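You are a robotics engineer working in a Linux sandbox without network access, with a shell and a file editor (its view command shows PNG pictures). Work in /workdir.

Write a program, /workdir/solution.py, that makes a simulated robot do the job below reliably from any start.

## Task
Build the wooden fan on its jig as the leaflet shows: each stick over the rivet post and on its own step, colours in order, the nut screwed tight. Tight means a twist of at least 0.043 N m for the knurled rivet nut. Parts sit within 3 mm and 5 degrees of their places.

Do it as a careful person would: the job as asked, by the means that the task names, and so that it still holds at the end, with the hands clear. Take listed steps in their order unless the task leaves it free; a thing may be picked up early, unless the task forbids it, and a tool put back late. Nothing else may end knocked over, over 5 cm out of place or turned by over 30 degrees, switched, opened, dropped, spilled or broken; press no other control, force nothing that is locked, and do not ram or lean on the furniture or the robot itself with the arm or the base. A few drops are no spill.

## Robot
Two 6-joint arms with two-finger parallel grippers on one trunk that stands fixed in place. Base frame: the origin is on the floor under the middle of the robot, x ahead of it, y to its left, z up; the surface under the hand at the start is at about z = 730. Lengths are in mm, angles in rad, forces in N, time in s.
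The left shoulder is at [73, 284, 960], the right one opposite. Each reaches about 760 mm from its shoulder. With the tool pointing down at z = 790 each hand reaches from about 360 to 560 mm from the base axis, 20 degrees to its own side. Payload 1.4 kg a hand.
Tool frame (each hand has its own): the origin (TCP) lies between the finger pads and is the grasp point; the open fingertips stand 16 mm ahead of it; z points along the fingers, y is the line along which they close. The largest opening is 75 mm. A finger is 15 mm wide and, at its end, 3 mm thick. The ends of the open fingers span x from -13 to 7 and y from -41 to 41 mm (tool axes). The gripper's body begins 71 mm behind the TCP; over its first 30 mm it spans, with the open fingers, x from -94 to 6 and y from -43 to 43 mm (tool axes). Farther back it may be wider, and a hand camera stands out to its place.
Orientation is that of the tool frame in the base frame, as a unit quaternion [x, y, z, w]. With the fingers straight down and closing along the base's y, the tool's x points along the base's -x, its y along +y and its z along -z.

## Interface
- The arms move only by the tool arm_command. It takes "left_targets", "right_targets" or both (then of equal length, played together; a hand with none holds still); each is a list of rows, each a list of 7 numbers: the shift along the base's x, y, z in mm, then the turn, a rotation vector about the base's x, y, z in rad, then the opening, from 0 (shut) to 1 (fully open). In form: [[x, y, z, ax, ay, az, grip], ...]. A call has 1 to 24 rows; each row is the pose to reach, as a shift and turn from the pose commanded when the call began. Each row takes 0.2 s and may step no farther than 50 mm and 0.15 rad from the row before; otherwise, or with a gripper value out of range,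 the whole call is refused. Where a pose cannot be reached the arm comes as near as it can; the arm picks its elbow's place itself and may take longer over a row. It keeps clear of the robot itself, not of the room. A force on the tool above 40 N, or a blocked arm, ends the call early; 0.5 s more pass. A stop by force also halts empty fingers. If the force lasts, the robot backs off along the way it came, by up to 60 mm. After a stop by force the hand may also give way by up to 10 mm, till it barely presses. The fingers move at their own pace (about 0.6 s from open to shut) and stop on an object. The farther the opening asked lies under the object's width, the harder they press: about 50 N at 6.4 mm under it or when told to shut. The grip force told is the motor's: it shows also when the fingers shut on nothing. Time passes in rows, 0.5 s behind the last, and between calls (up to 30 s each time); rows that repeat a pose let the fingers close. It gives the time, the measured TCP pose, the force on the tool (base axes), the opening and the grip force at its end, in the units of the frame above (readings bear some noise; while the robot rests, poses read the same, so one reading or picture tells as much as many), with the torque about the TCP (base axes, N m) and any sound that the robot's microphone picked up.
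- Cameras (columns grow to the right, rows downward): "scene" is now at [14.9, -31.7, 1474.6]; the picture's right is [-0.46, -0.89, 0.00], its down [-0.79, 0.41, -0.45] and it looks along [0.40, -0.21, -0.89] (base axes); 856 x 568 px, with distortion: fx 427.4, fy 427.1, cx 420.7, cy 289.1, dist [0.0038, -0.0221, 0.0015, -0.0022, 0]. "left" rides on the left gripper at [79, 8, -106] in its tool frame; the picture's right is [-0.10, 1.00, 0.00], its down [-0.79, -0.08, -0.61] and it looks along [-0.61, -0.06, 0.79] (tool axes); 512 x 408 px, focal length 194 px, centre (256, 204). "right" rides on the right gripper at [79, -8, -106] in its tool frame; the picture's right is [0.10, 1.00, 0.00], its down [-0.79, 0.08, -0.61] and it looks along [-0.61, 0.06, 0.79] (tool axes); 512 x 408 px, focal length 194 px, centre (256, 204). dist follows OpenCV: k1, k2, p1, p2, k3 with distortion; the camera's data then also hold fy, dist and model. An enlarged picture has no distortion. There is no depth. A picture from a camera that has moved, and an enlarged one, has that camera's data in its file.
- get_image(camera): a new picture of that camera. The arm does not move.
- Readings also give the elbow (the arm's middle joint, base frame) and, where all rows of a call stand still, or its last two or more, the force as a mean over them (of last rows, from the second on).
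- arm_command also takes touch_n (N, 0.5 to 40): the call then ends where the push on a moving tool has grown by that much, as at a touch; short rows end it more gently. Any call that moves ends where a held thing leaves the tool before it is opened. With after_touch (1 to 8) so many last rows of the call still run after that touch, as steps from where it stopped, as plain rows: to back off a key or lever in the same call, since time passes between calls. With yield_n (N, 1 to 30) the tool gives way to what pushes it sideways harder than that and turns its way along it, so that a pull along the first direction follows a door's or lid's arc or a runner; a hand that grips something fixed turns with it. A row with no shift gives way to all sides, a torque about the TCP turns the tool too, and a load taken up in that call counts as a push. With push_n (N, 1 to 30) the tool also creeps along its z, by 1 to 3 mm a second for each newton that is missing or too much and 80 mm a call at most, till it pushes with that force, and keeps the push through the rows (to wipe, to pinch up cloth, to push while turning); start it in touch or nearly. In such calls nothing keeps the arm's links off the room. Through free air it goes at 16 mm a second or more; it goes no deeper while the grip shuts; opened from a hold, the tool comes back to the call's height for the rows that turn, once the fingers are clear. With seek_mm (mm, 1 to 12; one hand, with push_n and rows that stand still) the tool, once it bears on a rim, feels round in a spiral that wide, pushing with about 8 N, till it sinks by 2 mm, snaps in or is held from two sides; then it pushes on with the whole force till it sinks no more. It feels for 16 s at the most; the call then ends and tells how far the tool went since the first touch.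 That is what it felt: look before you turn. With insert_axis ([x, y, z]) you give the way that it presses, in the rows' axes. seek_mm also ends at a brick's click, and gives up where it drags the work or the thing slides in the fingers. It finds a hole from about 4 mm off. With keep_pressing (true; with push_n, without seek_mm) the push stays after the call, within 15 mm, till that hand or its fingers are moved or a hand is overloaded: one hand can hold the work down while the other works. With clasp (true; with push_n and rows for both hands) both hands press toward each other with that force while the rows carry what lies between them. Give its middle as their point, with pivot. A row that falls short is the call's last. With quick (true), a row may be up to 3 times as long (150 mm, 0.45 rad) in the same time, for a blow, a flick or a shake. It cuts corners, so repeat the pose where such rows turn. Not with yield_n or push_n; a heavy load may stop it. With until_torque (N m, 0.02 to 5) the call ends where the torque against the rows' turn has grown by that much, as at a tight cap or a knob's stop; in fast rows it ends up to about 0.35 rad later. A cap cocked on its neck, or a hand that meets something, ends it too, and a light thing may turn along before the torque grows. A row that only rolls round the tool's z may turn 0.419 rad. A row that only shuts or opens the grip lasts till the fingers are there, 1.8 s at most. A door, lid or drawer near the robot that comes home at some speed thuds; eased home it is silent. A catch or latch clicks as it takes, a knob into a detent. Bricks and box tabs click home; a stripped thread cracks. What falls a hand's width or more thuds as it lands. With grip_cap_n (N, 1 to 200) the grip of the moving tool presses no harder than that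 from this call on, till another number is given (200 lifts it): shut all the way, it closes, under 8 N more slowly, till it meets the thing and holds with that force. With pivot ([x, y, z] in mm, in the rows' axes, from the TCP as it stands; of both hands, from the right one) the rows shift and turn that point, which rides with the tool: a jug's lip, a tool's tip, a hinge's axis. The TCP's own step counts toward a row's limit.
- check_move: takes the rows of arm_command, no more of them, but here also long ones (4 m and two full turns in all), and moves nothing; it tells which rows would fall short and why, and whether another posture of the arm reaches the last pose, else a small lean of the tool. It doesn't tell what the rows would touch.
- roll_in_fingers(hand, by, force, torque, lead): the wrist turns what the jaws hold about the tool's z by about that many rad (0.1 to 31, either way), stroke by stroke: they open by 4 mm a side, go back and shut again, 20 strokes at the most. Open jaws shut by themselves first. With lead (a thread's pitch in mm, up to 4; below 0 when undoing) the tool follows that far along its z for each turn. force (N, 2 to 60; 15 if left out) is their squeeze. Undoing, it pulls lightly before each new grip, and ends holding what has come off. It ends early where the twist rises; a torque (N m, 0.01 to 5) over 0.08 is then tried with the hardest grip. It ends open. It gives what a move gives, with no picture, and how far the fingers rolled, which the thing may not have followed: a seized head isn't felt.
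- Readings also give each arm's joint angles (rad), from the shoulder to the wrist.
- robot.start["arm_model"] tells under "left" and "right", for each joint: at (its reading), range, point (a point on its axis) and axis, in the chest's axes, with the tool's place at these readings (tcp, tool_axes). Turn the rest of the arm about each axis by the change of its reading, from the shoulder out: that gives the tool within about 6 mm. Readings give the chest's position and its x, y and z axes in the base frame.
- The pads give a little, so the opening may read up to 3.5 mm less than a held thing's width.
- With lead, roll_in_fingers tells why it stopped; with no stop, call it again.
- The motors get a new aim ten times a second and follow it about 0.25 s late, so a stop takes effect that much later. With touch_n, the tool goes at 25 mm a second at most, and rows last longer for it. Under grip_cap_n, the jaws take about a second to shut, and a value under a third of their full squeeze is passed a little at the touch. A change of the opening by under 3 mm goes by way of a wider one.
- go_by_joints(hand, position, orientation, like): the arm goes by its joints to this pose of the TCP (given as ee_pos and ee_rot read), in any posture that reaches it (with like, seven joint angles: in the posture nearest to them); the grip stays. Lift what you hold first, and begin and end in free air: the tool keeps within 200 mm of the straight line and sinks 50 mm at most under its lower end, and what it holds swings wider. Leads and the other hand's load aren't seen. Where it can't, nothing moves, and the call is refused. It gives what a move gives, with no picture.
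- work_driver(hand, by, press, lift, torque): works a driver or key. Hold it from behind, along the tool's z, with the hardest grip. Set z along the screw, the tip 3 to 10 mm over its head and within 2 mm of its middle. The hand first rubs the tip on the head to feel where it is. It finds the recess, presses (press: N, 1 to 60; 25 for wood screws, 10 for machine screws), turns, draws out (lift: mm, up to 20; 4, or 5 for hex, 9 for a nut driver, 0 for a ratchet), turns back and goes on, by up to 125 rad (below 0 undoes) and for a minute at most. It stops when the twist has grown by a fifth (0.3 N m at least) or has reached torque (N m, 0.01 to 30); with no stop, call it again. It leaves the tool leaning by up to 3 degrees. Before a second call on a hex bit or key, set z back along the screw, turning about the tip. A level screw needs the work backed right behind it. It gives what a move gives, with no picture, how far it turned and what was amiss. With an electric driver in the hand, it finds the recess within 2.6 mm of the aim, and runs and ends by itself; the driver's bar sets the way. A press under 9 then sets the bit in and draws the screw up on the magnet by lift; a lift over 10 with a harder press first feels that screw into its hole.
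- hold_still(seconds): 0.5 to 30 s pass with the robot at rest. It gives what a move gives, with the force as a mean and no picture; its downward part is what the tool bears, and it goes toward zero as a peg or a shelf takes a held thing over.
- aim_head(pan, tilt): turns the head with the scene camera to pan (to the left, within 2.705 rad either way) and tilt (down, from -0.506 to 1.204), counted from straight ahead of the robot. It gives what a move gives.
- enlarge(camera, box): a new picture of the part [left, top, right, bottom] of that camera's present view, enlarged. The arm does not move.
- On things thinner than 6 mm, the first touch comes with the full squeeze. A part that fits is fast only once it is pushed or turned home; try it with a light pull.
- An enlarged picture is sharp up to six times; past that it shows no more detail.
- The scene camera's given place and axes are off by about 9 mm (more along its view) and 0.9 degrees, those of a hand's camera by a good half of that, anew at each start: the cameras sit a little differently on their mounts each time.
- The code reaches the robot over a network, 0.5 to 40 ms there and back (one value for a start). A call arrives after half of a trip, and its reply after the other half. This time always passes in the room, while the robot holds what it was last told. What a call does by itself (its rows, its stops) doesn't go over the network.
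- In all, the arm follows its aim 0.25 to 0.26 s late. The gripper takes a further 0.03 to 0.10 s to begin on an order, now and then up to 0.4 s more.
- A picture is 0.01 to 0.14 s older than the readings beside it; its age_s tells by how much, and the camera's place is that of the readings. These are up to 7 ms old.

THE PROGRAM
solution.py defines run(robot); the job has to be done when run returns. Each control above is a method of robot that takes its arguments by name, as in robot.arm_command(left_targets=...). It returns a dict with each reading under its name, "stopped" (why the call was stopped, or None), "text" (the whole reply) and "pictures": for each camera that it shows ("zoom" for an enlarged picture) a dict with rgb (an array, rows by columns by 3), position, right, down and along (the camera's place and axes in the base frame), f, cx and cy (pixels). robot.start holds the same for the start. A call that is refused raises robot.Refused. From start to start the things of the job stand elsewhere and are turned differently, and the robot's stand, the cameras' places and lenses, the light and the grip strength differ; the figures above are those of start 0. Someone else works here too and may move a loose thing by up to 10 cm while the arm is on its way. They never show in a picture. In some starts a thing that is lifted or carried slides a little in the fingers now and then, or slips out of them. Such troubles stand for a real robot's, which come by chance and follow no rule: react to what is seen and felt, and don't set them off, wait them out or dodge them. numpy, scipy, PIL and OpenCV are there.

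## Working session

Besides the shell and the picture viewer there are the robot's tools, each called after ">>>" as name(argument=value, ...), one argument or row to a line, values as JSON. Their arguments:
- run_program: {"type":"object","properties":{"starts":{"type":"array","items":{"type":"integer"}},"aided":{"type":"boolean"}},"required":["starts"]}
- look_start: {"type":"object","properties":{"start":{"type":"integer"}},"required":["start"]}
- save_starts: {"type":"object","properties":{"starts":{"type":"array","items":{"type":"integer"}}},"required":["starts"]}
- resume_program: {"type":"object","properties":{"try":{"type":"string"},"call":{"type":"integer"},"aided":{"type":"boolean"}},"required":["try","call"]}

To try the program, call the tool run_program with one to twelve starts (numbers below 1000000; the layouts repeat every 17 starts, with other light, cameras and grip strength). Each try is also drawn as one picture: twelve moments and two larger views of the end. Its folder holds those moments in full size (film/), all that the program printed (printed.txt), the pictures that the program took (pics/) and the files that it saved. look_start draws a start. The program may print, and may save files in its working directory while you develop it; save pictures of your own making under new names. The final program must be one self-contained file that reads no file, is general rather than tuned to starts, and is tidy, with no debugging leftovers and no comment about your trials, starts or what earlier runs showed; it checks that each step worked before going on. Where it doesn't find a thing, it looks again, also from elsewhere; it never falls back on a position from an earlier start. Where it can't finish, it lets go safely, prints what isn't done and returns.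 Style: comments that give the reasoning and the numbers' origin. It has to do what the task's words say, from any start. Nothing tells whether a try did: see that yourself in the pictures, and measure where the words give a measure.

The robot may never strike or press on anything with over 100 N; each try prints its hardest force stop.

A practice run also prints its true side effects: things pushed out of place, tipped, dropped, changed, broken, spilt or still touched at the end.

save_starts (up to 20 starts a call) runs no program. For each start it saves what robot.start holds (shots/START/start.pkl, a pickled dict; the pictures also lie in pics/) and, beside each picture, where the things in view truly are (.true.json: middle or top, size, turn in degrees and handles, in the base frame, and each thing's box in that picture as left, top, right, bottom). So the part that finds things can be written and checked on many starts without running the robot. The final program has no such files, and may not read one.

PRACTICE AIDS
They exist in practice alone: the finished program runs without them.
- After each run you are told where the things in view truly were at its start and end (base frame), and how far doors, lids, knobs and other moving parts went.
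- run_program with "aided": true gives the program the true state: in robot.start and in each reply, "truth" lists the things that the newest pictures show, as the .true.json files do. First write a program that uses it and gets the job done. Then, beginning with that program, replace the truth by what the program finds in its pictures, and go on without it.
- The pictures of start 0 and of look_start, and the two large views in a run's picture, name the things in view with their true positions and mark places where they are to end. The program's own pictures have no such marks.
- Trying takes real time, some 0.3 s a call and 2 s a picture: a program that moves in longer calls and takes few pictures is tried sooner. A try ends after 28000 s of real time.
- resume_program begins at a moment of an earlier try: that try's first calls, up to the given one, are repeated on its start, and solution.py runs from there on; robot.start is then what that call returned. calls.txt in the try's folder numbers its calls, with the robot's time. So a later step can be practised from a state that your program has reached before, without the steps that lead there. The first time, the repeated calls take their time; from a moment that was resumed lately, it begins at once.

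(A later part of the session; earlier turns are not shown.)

>>> run_program(
  starts=[119,120,121,122,123,124,125,126,127,130],
)

```text
start 119: the program ran to its end; ended at 460 s after 440 calls; force stops 1, the hardest at 40 N; side effects: none; picture: runs/027_start119/film.png
truly, at the start (base frame, mm): fan jig middle [395.0, -225.0, 755.0], turned -90.0 degrees; rivet post middle [223.0, -230.0, 756.0], turned 2.0 degrees; pearl washer middle [255.0, 130.0, 750.0], turned -90.0 degrees; pearl washer middle [272.0, -588.0, 750.0], turned -86.0 degrees; fan guard stick middle [443.0, -520.0, 750.0], turned -86.0 degrees; red fan stick middle [347.0, 74.0, 749.0], turned -90.0 degrees; orange fan stick middle [317.0, -530.0, 749.0], turned -86.0 degrees; yellow fan stick middle [473.0, 74.0, 749.0], turned -90.0 degrees; green fan stick middle [527.0, -514.0, 749.0], turned -86.0 degrees; blue fan stick middle [389.0, 74.0, 749.0], turned -90.0 degrees; blue fan stick middle [359.0, -526.0, 749.0], turned -86.0 degrees; green fan stick middle [515.0, 74.0, 749.0], turned -90.0 degrees; yellow fan stick middle [485.0, -517.0, 749.0], turned -86.0 degrees; orange fan stick middle [305.0, 74.0, 749.0], turned -90.0 degrees; red fan stick middle [401.0, -523.0, 749.0], turned -86.0 degrees; fan guard stick middle [431.0, 74.0, 750.0], turned -90.0 degrees
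truly, at the end (base frame, mm): fan jig middle [395.0, -225.0, 755.0], turned -90.0 degrees; rivet post middle [317.0, -225.0, 760.0], turned 0.0 degrees; pearl washer middle [255.0, 132.0, 750.0], turned -90.0 degrees; fan guard stick middle [346.0, -150.0, 748.0], turned 69.0 degrees; red fan stick middle [362.0, -158.0, 751.0], turned 56.0 degrees; orange fan stick middle [317.0, -530.0, 749.0], turned -86.0 degrees; yellow fan stick middle [473.0, 75.0, 749.0], turned -90.0 degrees; green fan stick middle [527.0, -514.0, 749.0], turned -86.0 degrees; blue fan stick middle [389.0, 76.0, 749.0], turned -90.0 degrees; blue fan stick middle [359.0, -526.0, 749.0], turned -86.0 degrees; green fan stick middle [515.0, 75.0, 749.0], turned -90.0 degrees; yellow fan stick middle [485.0, -517.0, 749.0], turned -86.0 degrees; orange fan stick middle [305.0, 76.0, 749.0], turned -90.0 degrees; red fan stick middle [401.0, -523.0, 749.0], turned -86.0 degrees; fan guard stick middle [431.0, 76.0, 750.0], turned -90.0 degrees; knurled rivet nut middle [207.0, -411.0, 737.0], turned 161.0 degrees
Setback: the left arm fell short: stopped in row 8 (left hand): the force on the tool passed its limit at 40 N (the readings are from after the stop); the commanded pose is now the measured one.
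Setback: the jig is not where it was.
Setback: the jig is not where it was.
Setback: the orange is not where it was.
Setback: the orange is not where it was.
Setback: the orange is not where it was.
Setback: the orange is not where it was.
Setback: the orange is not where it was.
Setback: the orange is not where it was.
Setback: the orange is not where it was.
Setback: the orange is not where it was.
Setback: the orange is not where it was.
Not done: fit the orange, fit the yellow, fit the green, fit the blue, fit the blue, fit the green, fit the yellow, fit the orange, fit the red, fit the guard, fit the washer, fit the nut, tighten the nut.

start 120: the program ran to its end; ended at 1070 s after 742 calls; force stops 0; side effects: none; picture: runs/027_start120/film.png
truly, at the start (base frame, mm): fan jig middle [395.0, -75.0, 755.0], turned -90.0 degrees; rivet post middle [288.0, 415.0, 756.0], turned 174.0 degrees; pearl washer middle [255.0, 280.0, 750.0], turned -90.0 degrees; pearl washer middle [255.0, -416.0, 750.0], turned -99.0 degrees; fan guard stick middle [437.0, -388.0, 750.0], turned -99.0 degrees; red fan stick middle [347.0, 224.0, 749.0], turned -90.0 degrees; orange fan stick middle [313.0, -369.0, 749.0], turned -99.0 degrees; yellow fan stick middle [473.0, 224.0, 749.0], turned -90.0 degrees; green fan stick middle [520.0, -401.0, 749.0], turned -99.0 degrees; blue fan stick middle [389.0, 224.0, 749.0], turned -90.0 degrees; blue fan stick middle [354.0, -375.0, 749.0], turned -99.0 degrees; green fan stick middle [515.0, 224.0, 749.0], turned -90.0 degrees; yellow fan stick middle [479.0, -394.0, 749.0], turned -99.0 degrees; orange fan stick middle [305.0, 224.0, 749.0], turned -90.0 degrees; red fan stick middle [396.0,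 -382.0, 749.0], turned -99.0 degrees; fan guard stick middle [431.0, 224.0, 750.0], turned -90.0 degrees
truly, at the end (base frame, mm): fan jig middle [395.0, -75.0, 755.0], turned -90.0 degrees; rivet post middle [317.0, -75.0, 760.0], turned 178.0 degrees; pearl washer middle [317.0, -75.0, 776.0], turned -53.0 degrees; fan guard stick middle [346.0, 0.0, 748.0], turned 69.0 degrees; red fan stick middle [362.0, -8.0, 750.0], turned 56.0 degrees; orange fan stick middle [375.0, -131.0, 768.0], turned -44.0 degrees; yellow fan stick middle [385.0, -33.0, 755.0], turned 31.0 degrees; green fan stick middle [393.0, -101.0, 764.0], turned -18.0 degrees; blue fan stick middle [397.0, -66.0, 759.0], turned 6.0 degrees; blue fan stick middle [396.0, -84.0, 761.0], turned -6.0 degrees; green fan stick middle [393.0, -49.0, 757.0], turned 19.0 degrees; yellow fan stick middle [385.0, -117.0, 766.0], turned -31.0 degrees; orange fan stick middle [375.0, -19.0, 753.0], turned 44.0 degrees; red fan stick middle [361.0, -142.0, 770.0], turned -56.0 degrees; fan guard stick middle [346.0, -150.0, 773.0], turned -69.0 degrees; knurled rivet nut middle [317.0, -75.0, 787.0], turned 129.0 degrees
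Setback: the orange is not where it was.
Setback: the orange is not where it was.
Setback: the orange is not where it was.
Setback: the orange is not where it was.
Setback: the orange is not where it was.
Setback: the orange is not where it was.

start 121: the program ran to its end; ended at 826 s after 645 calls; force stops 0; side effects: none; picture: runs/027_start121/film.png
truly, at the start (base frame, mm): fan jig middle [495.0, -25.0, 755.0], turned -90.0 degrees; rivet post middle [550.0, 433.0, 756.0], turned 70.0 degrees; pearl washer middle [355.0, 330.0, 750.0], turned -90.0 degrees; pearl washer middle [351.0, -373.0, 750.0], turned -89.0 degrees; fan guard stick middle [526.0, -316.0, 750.0], turned -89.0 degrees; red fan stick middle [447.0, 274.0, 749.0], turned -90.0 degrees; orange fan stick middle [400.0, -318.0, 749.0], turned -89.0 degrees; yellow fan stick middle [573.0, 274.0, 749.0], turned -90.0 degrees; green fan stick middle [610.0, -314.0, 749.0], turned -89.0 degrees; blue fan stick middle [489.0, 274.0, 749.0], turned -90.0 degrees; blue fan stick middle [442.0, -317.0, 749.0], turned -89.0 degrees; green fan stick middle [615.0, 274.0, 749.0], turned -90.0 degrees; yellow fan stick middle [568.0, -315.0, 749.0], turned -89.0 degrees; orange fan stick middle [405.0, 274.0, 749.0], turned -90.0 degrees; red fan stick middle [484.0, -317.0, 749.0], turned -89.0 degrees; fan guard stick middle [531.0, 274.0, 750.0], turned -90.0 degrees
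truly, at the end (base frame, mm): fan jig middle [495.0, -25.0, 755.0], turned -90.0 degrees; rivet post middle [417.0, -25.0, 760.0], turned 0.0 degrees; pearl washer middle [417.0, -25.0, 744.0], turned -49.0 degrees; pearl washer middle [351.0, -373.0, 750.0], turned -89.0 degrees; fan guard stick middle [526.0, -316.0, 750.0], turned -89.0 degrees; red fan stick middle [462.0, 42.0, 750.0], turned 57.0 degrees; orange fan stick middle [400.0, -318.0, 749.0], turned -89.0 degrees; yellow fan stick middle [486.0, 17.0, 755.0], turned 31.0 degrees; green fan stick middle [493.0, 1.0, 757.0], turned 19.0 degrees; blue fan stick middle [497.0, -16.0, 759.0], turned 6.0 degrees; blue fan stick middle [497.0, -34.0, 762.0], turned -6.0 degrees; green fan stick middle [493.0, -51.0, 764.0], turned -19.0 degrees; yellow fan stick middle [486.0, -67.0, 766.0], turned -31.0 degrees; orange fan stick middle [475.0, 31.0, 753.0], turned 44.0 degrees; red fan stick middle [484.0, -317.0, 749.0], turned -89.0 degrees; fan guard stick middle [446.0, 50.0, 748.0], turned 69.0 degrees
Setback: the post does not go in.
Setback: the orange is not where it was.
Setback: the orange is not where it was.
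Setback: the orange is not where it was.
Setback: the orange is not where it was.
Setback: the orange is not where it was.
Setback: the orange is not where it was.
Setback: the orange is not where it was.
Setback: the orange is not where it was.
Setback: the orange is not where it was.
Not done: fit the orange, fit the red, fit the guard, fit the washer, fit the nut, tighten the nut.

start 122: the program ran to its end; ended at 990 s after 763 calls; force stops 0; side effects: none; picture: runs/027_start122/film.png
truly, at the start (base frame, mm): fan jig middle [335.0, 89.0, 755.0], turned -179.0 degrees; rivet post middle [419.0, 545.0, 756.0], turned 45.0 degrees; pearl washer middle [255.0, 430.0, 750.0], turned -90.0 degrees; pearl washer middle [273.0, -261.0, 750.0], turned -84.0 degrees; fan guard stick middle [442.0, -188.0, 750.0], turned -84.0 degrees; red fan stick middle [347.0, 374.0, 749.0], turned -90.0 degrees; orange fan stick middle [317.0, -201.0, 749.0], turned -84.0 degrees; yellow fan stick middle [473.0, 374.0, 749.0], turned -90.0 degrees; green fan stick middle [526.0, -179.0, 749.0], turned -84.0 degrees; blue fan stick middle [389.0, 374.0, 749.0], turned -90.0 degrees; blue fan stick middle [359.0, -197.0, 749.0], turned -84.0 degrees; green fan stick middle [515.0, 374.0, 749.0], turned -90.0 degrees; yellow fan stick middle [484.0, -183.0, 749.0], turned -84.0 degrees; orange fan stick middle [305.0, 374.0, 749.0], turned -90.0 degrees; red fan stick middle [400.0, -192.0, 749.0], turned -84.0 degrees; fan guard stick middle [431.0, 374.0, 750.0], turned -90.0 degrees
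truly, at the end (base frame, mm): fan jig middle [335.0, 89.0, 755.0], turned -179.0 degrees; rivet post middle [334.0, 167.0, 760.0], turned 1.0 degrees; pearl washer middle [255.0, 430.0, 750.0], turned -90.0 degrees; fan guard stick middle [409.0, 139.0, 748.0], turned -20.0 degrees; red fan stick middle [268.0, 122.0, 770.0], turned -145.0 degrees; orange fan stick middle [391.0, 110.0, 753.0], turned -45.0 degrees; yellow fan stick middle [294.0, 97.0, 766.0], turned -120.0 degrees; green fan stick middle [310.0, 90.0, 764.0], turned -108.0 degrees; blue fan stick middle [345.0, 87.0, 759.0], turned -83.0 degrees; blue fan stick middle [327.0, 86.0, 761.0], turned -95.0 degrees; green fan stick middle [362.0, 91.0, 757.0], turned -70.0 degrees; yellow fan stick middle [377.0, 99.0, 755.0], turned -57.0 degrees; orange fan stick middle [279.0, 109.0, 768.0], turned -133.0 degrees; red fan stick middle [402.0, 123.0, 750.0], turned -33.0 degrees; fan guard stick middle [504.0, 232.0, 732.0], turned -2.0 degrees; knurled rivet nut middle [178.0, -205.0, 737.0], turned 150.0 degrees
Setback: the post is not seen in its socket.
Setback: the post is not seen in its socket.
Setback: the post is not seen in its socket.
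Setback: the post is not seen in its socket.
Setback: the post is not seen in its socket.
Setback: the post is not seen in its socket.
Setback: the guard is not where it was.
Setback: the post is not seen in its socket.
Setback: the post is not seen in its socket.
Setback: the post is not seen in its socket.
Setback: the post is not seen in its socket.
Setback: the post is not seen in its socket.
Setback: the post is not seen in its socket.
Setback: the post is not seen in its socket.
Setback: the post is not seen in its socket.
Not done: fit the guard, fit the washer, fit the nut, tighten the nut.

start 123: the program ran to its end; ended at 483 s after 398 calls; force stops 0; side effects: none; picture: runs/027_start123/film.png
truly, at the start (base frame, mm): fan jig middle [335.0, -138.0, 755.0], turned -94.0 degrees; rivet post middle [231.0, 201.0, 756.0], turned 54.0 degrees; pearl washer middle [296.0, 228.0, 750.0], turned -88.0 degrees; pearl washer middle [307.0, -492.0, 750.0], turned -90.0 degrees; fan guard stick middle [483.0, -437.0, 750.0], turned -90.0 degrees; red fan stick middle [390.0, 175.0, 749.0], turned -88.0 degrees; orange fan stick middle [357.0, -438.0, 749.0], turned -90.0 degrees; yellow fan stick middle [516.0, 179.0, 749.0], turned -88.0 degrees; green fan stick middle [567.0, -437.0, 749.0], turned -90.0 degrees; blue fan stick middle [432.0, 177.0, 749.0], turned -88.0 degrees; blue fan stick middle [399.0, -437.0, 749.0], turned -90.0 degrees; green fan stick middle [558.0, 180.0, 749.0], turned -88.0 degrees; yellow fan stick middle [525.0, -437.0, 749.0], turned -90.0 degrees; orange fan stick middle [348.0, 174.0, 749.0], turned -88.0 degrees; red fan stick middle [441.0, -437.0, 749.0], turned -90.0 degrees; fan guard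 stick middle [474.0, 178.0, 750.0], turned -88.0 degrees
truly, at the end (base frame, mm): fan jig middle [335.0, -138.0, 755.0], turned -94.0 degrees; rivet post middle [257.0, -132.0, 760.0], turned 86.0 degrees; pearl washer middle [307.0, -492.0, 750.0], turned -90.0 degrees; fan guard stick middle [292.0, -59.0, 748.0], turned 65.0 degrees; red fan stick middle [307.0, -68.0, 751.0], turned 52.0 degrees; orange fan stick middle [357.0, -438.0, 749.0], turned -90.0 degrees; yellow fan stick middle [516.0, 179.0, 749.0], turned -88.0 degrees; green fan stick middle [567.0, -437.0, 749.0], turned -90.0 degrees; blue fan stick middle [432.0, 177.0, 749.0], turned -88.0 degrees; blue fan stick middle [399.0, -437.0, 749.0], turned -90.0 degrees; green fan stick middle [558.0, 180.0, 749.0], turned -88.0 degrees; yellow fan stick middle [525.0, -437.0, 749.0], turned -90.0 degrees; orange fan stick middle [348.0, 174.0, 749.0], turned -88.0 degrees; red fan stick middle [441.0, -437.0, 749.0], turned -90.0 degrees; fan guard stick middle [246.0, 160.0, 732.0], turned -100.0 degrees; knurled rivet nut middle [485.0, -306.0, 737.0], turned 100.0 degrees
Setback: the post is not seen in its socket.
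Setback: the post is not seen in its socket.
Setback: the post is not seen in its socket.
Setback: the orange is not where it was.
Setback: the orange is not where it was.
Setback: the orange is not where it was.
Setback: the orange is not where it was.
Setback: the orange is not where it was.
Setback: the orange is not where it was.
Setback: the orange is not where it was.
Setback: the orange is not where it was.
Setback: the orange is not where it was.
Not done: fit the orange, fit the yellow, fit the green, fit the blue, fit the blue, fit the green, fit the yellow, fit the orange, fit the red, fit the guard, fit the washer, fit the nut, tighten the nut.

start 124: the program ran to its end; ended at 398 s after 343 calls; force stops 0; side effects: none; picture: runs/027_start124/film.png
truly, at the start (base frame, mm): fan jig middle [520.0, 16.0, 755.0], turned -98.0 degrees; rivet post middle [320.0, 139.0, 756.0], turned 142.0 degrees; pearl washer middle [339.0, 381.0, 750.0], turned -88.0 degrees; pearl washer middle [341.0, -348.0, 750.0], turned -92.0 degrees; fan guard stick middle [519.0, -301.0, 750.0], turned -92.0 degrees; red fan stick middle [432.0, 328.0, 749.0], turned -88.0 degrees; orange fan stick middle [393.0, -296.0, 749.0], turned -92.0 degrees; yellow fan stick middle [558.0, 331.0, 749.0], turned -88.0 degrees; green fan stick middle [603.0, -305.0, 749.0], turned -92.0 degrees; blue fan stick middle [474.0, 329.0, 749.0], turned -88.0 degrees; blue fan stick middle [435.0, -298.0, 749.0], turned -92.0 degrees; green fan stick middle [600.0, 332.0, 749.0], turned -88.0 degrees; yellow fan stick middle [561.0, -303.0, 749.0], turned -92.0 degrees; orange fan stick middle [390.0, 327.0, 749.0], turned -88.0 degrees; red fan stick middle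 [477.0, -299.0, 749.0], turned -92.0 degrees; fan guard stick middle [516.0, 330.0, 750.0], turned -88.0 degrees
truly, at the end (base frame, mm): fan jig middle [520.0, 16.0, 755.0], turned -98.0 degrees; rivet post middle [442.0, 27.0, 760.0], turned 172.0 degrees; pearl washer middle [339.0, 381.0, 750.0], turned -88.0 degrees; pearl washer middle [442.0, 27.0, 744.0], turned -145.0 degrees; fan guard stick middle [519.0, -301.0, 750.0], turned -92.0 degrees; red fan stick middle [496.0, 86.0, 751.0], turned 48.0 degrees; orange fan stick middle [393.0, -296.0, 749.0], turned -92.0 degrees; yellow fan stick middle [558.0, 331.0, 749.0], turned -88.0 degrees; green fan stick middle [603.0, -305.0, 749.0], turned -92.0 degrees; blue fan stick middle [474.0, 329.0, 749.0], turned -88.0 degrees; blue fan stick middle [435.0, -298.0, 749.0], turned -92.0 degrees; green fan stick middle [600.0, 332.0, 749.0], turned -88.0 degrees; yellow fan stick middle [561.0, -303.0, 749.0], turned -92.0 degrees; orange fan stick middle [390.0, 327.0, 749.0], turned -88.0 degrees; red fan stick middle [477.0, -299.0, 749.0], turned -92.0 degrees; fan guard stick middle [482.0, 97.0, 748.0], turned 61.0 degrees
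Setback: the orange is not where it was.
Setback: the orange is not where it was.
Setback: the orange is not where it was.
Setback: the orange is not where it was.
Setback: the orange is not where it was.
Setback: the orange is not where it was.
Setback: the orange is not where it was.
Setback: the orange is not where it was.
Setback: the orange is not where it was.
Not done: fit the orange, fit the yellow, fit the green, fit the blue, fit the blue, fit the green, fit the yellow, fit the orange, fit the red, fit the guard, fit the washer, fit the nut, tighten the nut.

start 125: the program ran to its end; ended at 1853 s after 1174 calls; force stops 0; side effects: none; picture: runs/027_start125/film.png
truly, at the start (base frame, mm): fan jig middle [450.0, 37.0, 755.0], turned -5.0 degrees; rivet post middle [325.0, 468.0, 756.0], turned -91.0 degrees; pearl washer middle [355.0, 380.0, 750.0], turned -90.0 degrees; pearl washer middle [336.0, -348.0, 750.0], turned -93.0 degrees; fan guard stick middle [514.0, -303.0, 750.0], turned -93.0 degrees; red fan stick middle [447.0, 324.0, 749.0], turned -90.0 degrees; orange fan stick middle [388.0, -297.0, 749.0], turned -93.0 degrees; yellow fan stick middle [573.0, 324.0, 749.0], turned -90.0 degrees; green fan stick middle [598.0, -307.0, 749.0], turned -93.0 degrees; blue fan stick middle [489.0, 324.0, 749.0], turned -90.0 degrees; blue fan stick middle [430.0, -299.0, 749.0], turned -93.0 degrees; green fan stick middle [615.0, 324.0, 749.0], turned -90.0 degrees; yellow fan stick middle [556.0, -305.0, 749.0], turned -93.0 degrees; orange fan stick middle [405.0, 324.0, 749.0], turned -90.0 degrees; red fan stick middle [472.0, -301.0, 749.0], turned -93.0 degrees; fan guard stick middle [531.0, 324.0, 750.0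], turned -90.0 degrees
truly, at the end (base frame, mm): fan jig middle [451.0, 38.0, 755.0], turned -5.0 degrees; rivet post middle [447.0, -28.0, 760.0], turned -5.0 degrees; pearl washer middle [445.0, -38.0, 747.0], turned 1.0 degrees; pearl washer middle [336.0, -348.0, 750.0], turned -93.0 degrees; fan guard stick middle [514.0, -303.0, 750.0], turned -93.0 degrees; red fan stick middle [447.0, 324.0, 749.0], turned -90.0 degrees; orange fan stick middle [393.0, 30.0, 756.0], turned 132.0 degrees; yellow fan stick middle [573.0, 324.0, 749.0], turned -90.0 degrees; green fan stick middle [410.0, 155.0, 741.0], turned 14.0 degrees; blue fan stick middle [489.0, 324.0, 749.0], turned -90.0 degrees; blue fan stick middle [430.0, -299.0, 749.0], turned -93.0 degrees; green fan stick middle [615.0, 324.0, 749.0], turned -90.0 degrees; yellow fan stick middle [408.0, 42.0, 758.0], turned 119.0 degrees; orange fan stick middle [405.0, 324.0, 749.0], turned -90.0 degrees; red fan stick middle [381.0, 15.0, 754.0], turned 144.0 degrees; fan guard stick middle [372.0, -1.0, 751.0], turned 156.0 degrees
Setback: the right arm fell short: stopped in row 18 (right hand): the held thing left the tool; the commanded pose is now the measured one.
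Setback: the orange does not go in.
Setback: the right arm fell short: stopped in row 11 (right hand): the held thing left the tool; the commanded pose is now the measured one.
Setback: the green does not go in.
Setback: the green does not go in.
Setback: the green is not seen in the fingers.
Setback: the jig is not where it was.
Setback: the jig is not where it was.
Setback: the green is not seen in the fingers.
Setback: the green is not seen in the fingers.
Setback: the jig is not where it was.
Not done: fit the green, fit the blue, fit the blue, fit the green, fit the yellow, fit the orange, fit the red, fit the guard, fit the washer, fit the nut, tighten the nut.

start 126: the program ran to its end; ended at 1333 s after 844 calls; force stops 0; side effects: none; picture: runs/027_start126/film.png
truly, at the start (base frame, mm): fan jig middle [495.0, -25.0, 755.0], turned -90.0 degrees; rivet post middle [307.0, 129.0, 756.0], turned 171.0 degrees; pearl washer middle [359.0, 338.0, 750.0], turned -92.0 degrees; pearl washer middle [343.0, -406.0, 750.0], turned -95.0 degrees; fan guard stick middle [523.0, -368.0, 750.0], turned -95.0 degrees; red fan stick middle [448.0, 280.0, 749.0], turned -92.0 degrees; orange fan stick middle [397.0, -356.0, 749.0], turned -95.0 degrees; yellow fan stick middle [574.0, 275.0, 749.0], turned -92.0 degrees; green fan stick middle [607.0, -375.0, 749.0], turned -95.0 degrees; blue fan stick middle [490.0, 278.0, 749.0], turned -92.0 degrees; blue fan stick middle [439.0, -360.0, 749.0], turned -95.0 degrees; green fan stick middle [616.0, 273.0, 749.0], turned -92.0 degrees; yellow fan stick middle [565.0, -371.0, 749.0], turned -95.0 degrees; orange fan stick middle [407.0, 281.0, 749.0], turned -92.0 degrees; red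 fan stick middle [481.0, -364.0, 749.0], turned -95.0 degrees; fan guard stick middle [532.0, 276.0, 750.0], turned -92.0 degrees
truly, at the end (base frame, mm): fan jig middle [493.0, -27.0, 755.0], turned -90.0 degrees; rivet post middle [416.0, -27.0, 760.0], turned -91.0 degrees; pearl washer middle [415.0, -28.0, 744.0], turned -47.0 degrees; pearl washer middle [415.0, -27.0, 776.0], turned -136.0 degrees; fan guard stick middle [444.0, -102.0, 773.0], turned -69.0 degrees; red fan stick middle [460.0, 40.0, 750.0], turned 57.0 degrees; orange fan stick middle [474.0, -82.0, 768.0], turned -43.0 degrees; yellow fan stick middle [484.0, 15.0, 755.0], turned 32.0 degrees; green fan stick middle [492.0, -52.0, 764.0], turned -18.0 degrees; blue fan stick middle [495.0, -17.0, 759.0], turned 7.0 degrees; blue fan stick middle [496.0, -35.0, 761.0], turned -6.0 degrees; green fan stick middle [491.0, -1.0, 757.0], turned 19.0 degrees; yellow fan stick middle [484.0, -68.0, 766.0], turned -31.0 degrees; orange fan stick middle [473.0, 29.0, 753.0], turned 44.0 degrees; red fan stick middle [460.0, -93.0, 770.0], turned -56.0 degrees; fan guard stick middle [444.0, 49.0, 748.0], turned 69.0 degrees
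Setback: the nut is not where it was.
Setback: the right arm fell short: stopped in row 19 (right hand): the held thing left the tool; the commanded pose is now the measured one.
Setback: the right arm fell short: stopped in row 14 (right hand): the held thing left the tool; the commanded pose is now the measured one.
Setback: the right arm fell short: stopped in row 24 (right hand): the held thing left the tool; the commanded pose is now the measured one.
Setback: the right arm fell short: stopped in row 15 (right hand): the held thing left the tool; the commanded pose is now the measured one.
Setback: the right arm fell short: stopped in row 15 (right hand): the held thing left the tool; the commanded pose is now the measured one.

start 127: the program ran to its end; ended at 478 s after 412 calls; force stops 0; side effects: none; picture: runs/027_start127/film.png
truly, at the start (base frame, mm): fan jig middle [395.0, -125.0, 755.0], turned -90.0 degrees; rivet post middle [552.0, -36.0, 756.0], turned 1.0 degrees; pearl washer middle [244.0, 241.0, 750.0], turned -92.0 degrees; pearl washer middle [255.0, -480.0, 750.0], turned -90.0 degrees; fan guard stick middle [431.0, -426.0, 750.0], turned -90.0 degrees; red fan stick middle [334.0, 183.0, 749.0], turned -92.0 degrees; orange fan stick middle [305.0, -426.0, 749.0], turned -90.0 degrees; yellow fan stick middle [460.0, 179.0, 749.0], turned -92.0 degrees; green fan stick middle [515.0, -426.0, 749.0], turned -90.0 degrees; blue fan stick middle [376.0, 182.0, 749.0], turned -92.0 degrees; blue fan stick middle [347.0, -426.0, 749.0], turned -90.0 degrees; green fan stick middle [502.0, 178.0, 749.0], turned -92.0 degrees; yellow fan stick middle [473.0, -426.0, 749.0], turned -90.0 degrees; orange fan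 stick middle [292.0, 184.0, 749.0], turned -92.0 degrees; red fan stick middle [389.0, -426.0, 749.0], turned -90.0 degrees; fan guard stick middle [418.0, 180.0, 750.0], turned -92.0 degrees
truly, at the end (base frame, mm): fan jig middle [395.0, -125.0, 755.0], turned -90.0 degrees; rivet post middle [317.0, -125.0, 760.0], turned 90.0 degrees; pearl washer middle [255.0, -480.0, 750.0], turned -90.0 degrees; fan guard stick middle [347.0, -50.0, 748.0], turned 69.0 degrees; red fan stick middle [362.0, -58.0, 751.0], turned 56.0 degrees; orange fan stick middle [305.0, -425.0, 749.0], turned -90.0 degrees; yellow fan stick middle [460.0, 179.0, 749.0], turned -92.0 degrees; green fan stick middle [515.0, -425.0, 749.0], turned -90.0 degrees; blue fan stick middle [376.0, 182.0, 749.0], turned -92.0 degrees; blue fan stick middle [347.0, -425.0, 749.0], turned -90.0 degrees; green fan stick middle [502.0, 178.0, 749.0], turned -92.0 degrees; yellow fan stick middle [473.0, -425.0, 749.0], turned -90.0 degrees; orange fan stick middle [292.0, 184.0, 749.0], turned -92.0 degrees; red fan stick middle [389.0, -425.0, 749.0], turned -90.0 degrees; fan guard stick middle [235.0, -52.0, 732.0], turned 89.0 degrees; knurled rivet nut middle [206.0, -335.0, 737.0], turned -103.0 degrees
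Setback: the post is not seen in its socket.
Setback: the post is not seen in its socket.
Setback: the post is not seen in its socket.
Setback: the orange is not where it was.
Setback: the orange is not where it was.
Setback: the orange is not where it was.
Setback: the orange is not where it was.
Setback: the orange is not where it was.
Setback: the orange is not where it was.
Setback: the orange is not where it was.
Setback: the orange is not where it was.
Setback: the orange is not where it was.
Not done: fit the orange, fit the yellow, fit the green, fit the blue, fit the blue, fit the green, fit the yellow, fit the orange, fit the red, fit the guard, fit the washer, fit the nut, tighten the nut.

start 130: the program ran to its end; ended at 431 s after 363 calls; force stops 0; side effects: none; picture: runs/027_start130/film.png
truly, at the start (base frame, mm): fan jig middle [348.0, -218.0, 755.0], turned -96.0 degrees; rivet post middle [208.0, 122.0, 756.0], turned 85.0 degrees; pearl washer middle [255.0, 130.0, 750.0], turned -90.0 degrees; pearl washer middle [231.0, -612.0, 750.0], turned -91.0 degrees; fan guard stick middle [408.0, -560.0, 750.0], turned -91.0 degrees; red fan stick middle [347.0, 74.0, 749.0], turned -90.0 degrees; orange fan stick middle [282.0, -558.0, 749.0], turned -91.0 degrees; yellow fan stick middle [473.0, 74.0, 749.0], turned -90.0 degrees; green fan stick middle [492.0, -562.0, 749.0], turned -91.0 degrees; blue fan stick middle [389.0, 74.0, 749.0], turned -90.0 degrees; blue fan stick middle [324.0, -559.0, 749.0], turned -91.0 degrees; green fan stick middle [515.0, 74.0, 749.0], turned -90.0 degrees; yellow fan stick middle [450.0, -561.0, 749.0], turned -91.0 degrees; orange fan stick middle [305.0, 74.0, 749.0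], turned -90.0 degrees; red fan stick middle [366.0, -559.0, 749.0], turned -91.0 degrees; fan guard stick middle [431.0, 74.0, 750.0], turned -90.0 degrees
truly, at the end (base frame, mm): fan jig middle [348.0, -218.0, 755.0], turned -96.0 degrees; rivet post middle [270.0, -210.0, 760.0], turned 84.0 degrees; pearl washer middle [270.0, -210.0, 744.0], turned -66.0 degrees; pearl washer middle [231.0, -612.0, 750.0], turned -91.0 degrees; fan guard stick middle [408.0, -560.0, 750.0], turned -91.0 degrees; red fan stick middle [347.0, 74.0, 749.0], turned -90.0 degrees; orange fan stick middle [282.0, -558.0, 749.0], turned -91.0 degrees; yellow fan stick middle [473.0, 74.0, 749.0], turned -90.0 degrees; green fan stick middle [492.0, -562.0, 749.0], turned -91.0 degrees; blue fan stick middle [389.0, 74.0, 749.0], turned -90.0 degrees; blue fan stick middle [324.0, -559.0, 749.0], turned -91.0 degrees; green fan stick middle [515.0, 74.0, 749.0], turned -90.0 degrees; yellow fan stick middle [450.0, -561.0, 749.0], turned -91.0 degrees; orange fan stick middle [305.0, 74.0, 749.0], turned -90.0 degrees; red fan stick middle [366.0, -559.0, 749.0], turned -91.0 degrees; fan guard stick middle [424.0, 66.0, 750.0], turned -90.0 degrees
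Setback: the jig is not where it was.
Setback: the post is not seen in its socket.
Setback: the post is not seen in its socket.
Setback: the post is not seen in its socket.
Setback: the jig is not where it was.
Setback: the post is not seen in its socket.
Setback: the post is not seen in its socket.
Setback: the post is not seen in its socket.
Setback: the post is not seen in its socket.
Not done: fit the guard, fit the red, fit the orange, fit the yellow, fit the green, fit the blue, fit the blue, fit the green, fit the yellow, fit the orange, fit the red, fit the guard, fit the washer, fit the nut, tighten the nut.
```

```bash
cd /workdir; wc -l src/* dev/*; ls runs | tail -20
```

```text
    68 src/00_head.py
   131 src/10_shapes.py
   162 src/20_vision.py
   200 src/30_arm.py
    48 src/35_kinds.py
    93 src/40_world.py
    99 src/45_search.py
   110 src/50_plan.py
   162 src/55_eyes.py
   203 src/60_hands.py
   224 src/70_job.py
    86 dev/base0.py
     3 dev/build.sh
    40 dev/cal.py
    30 dev/e1.py
    25 dev/e2.py
    23 dev/e3.py
    11 dev/e4.py
     4 dev/ed.py
    31 dev/f1.py
    11 dev/f2.py
    46 dev/fing.py
    27 dev/g1.py
    25 dev/g2.py
    36 dev/g3.py
    12 dev/g4.py
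    48 dev/g5.py
    32 dev/g6.py
    28 dev/g7.py
    67 dev/geo.py
     3 dev/lg.sh
    18 dev/mont.py
    21 dev/plot.py
    35 dev/reach.py
    10 dev/seed.py
    33 dev/v.py
    94 dev/wrap.py
    33 dev/x0.py
    44 dev/x1.py
    26 dev/x2.py
    12 dev/x3.py
    15 dev/x4.py
    15 dev/x5.py
    20 dev/x6.py
    11 dev/x7.py
  2475 total
025_start7
025_start9
026_start102
026_start103
026_start104
026_start105
026_start108
026_start109
026_start113
026_start115
027_start119
027_start120
027_start121
027_start122
027_start123
027_start124
027_start125
027_start126
027_start127
027_start130
```

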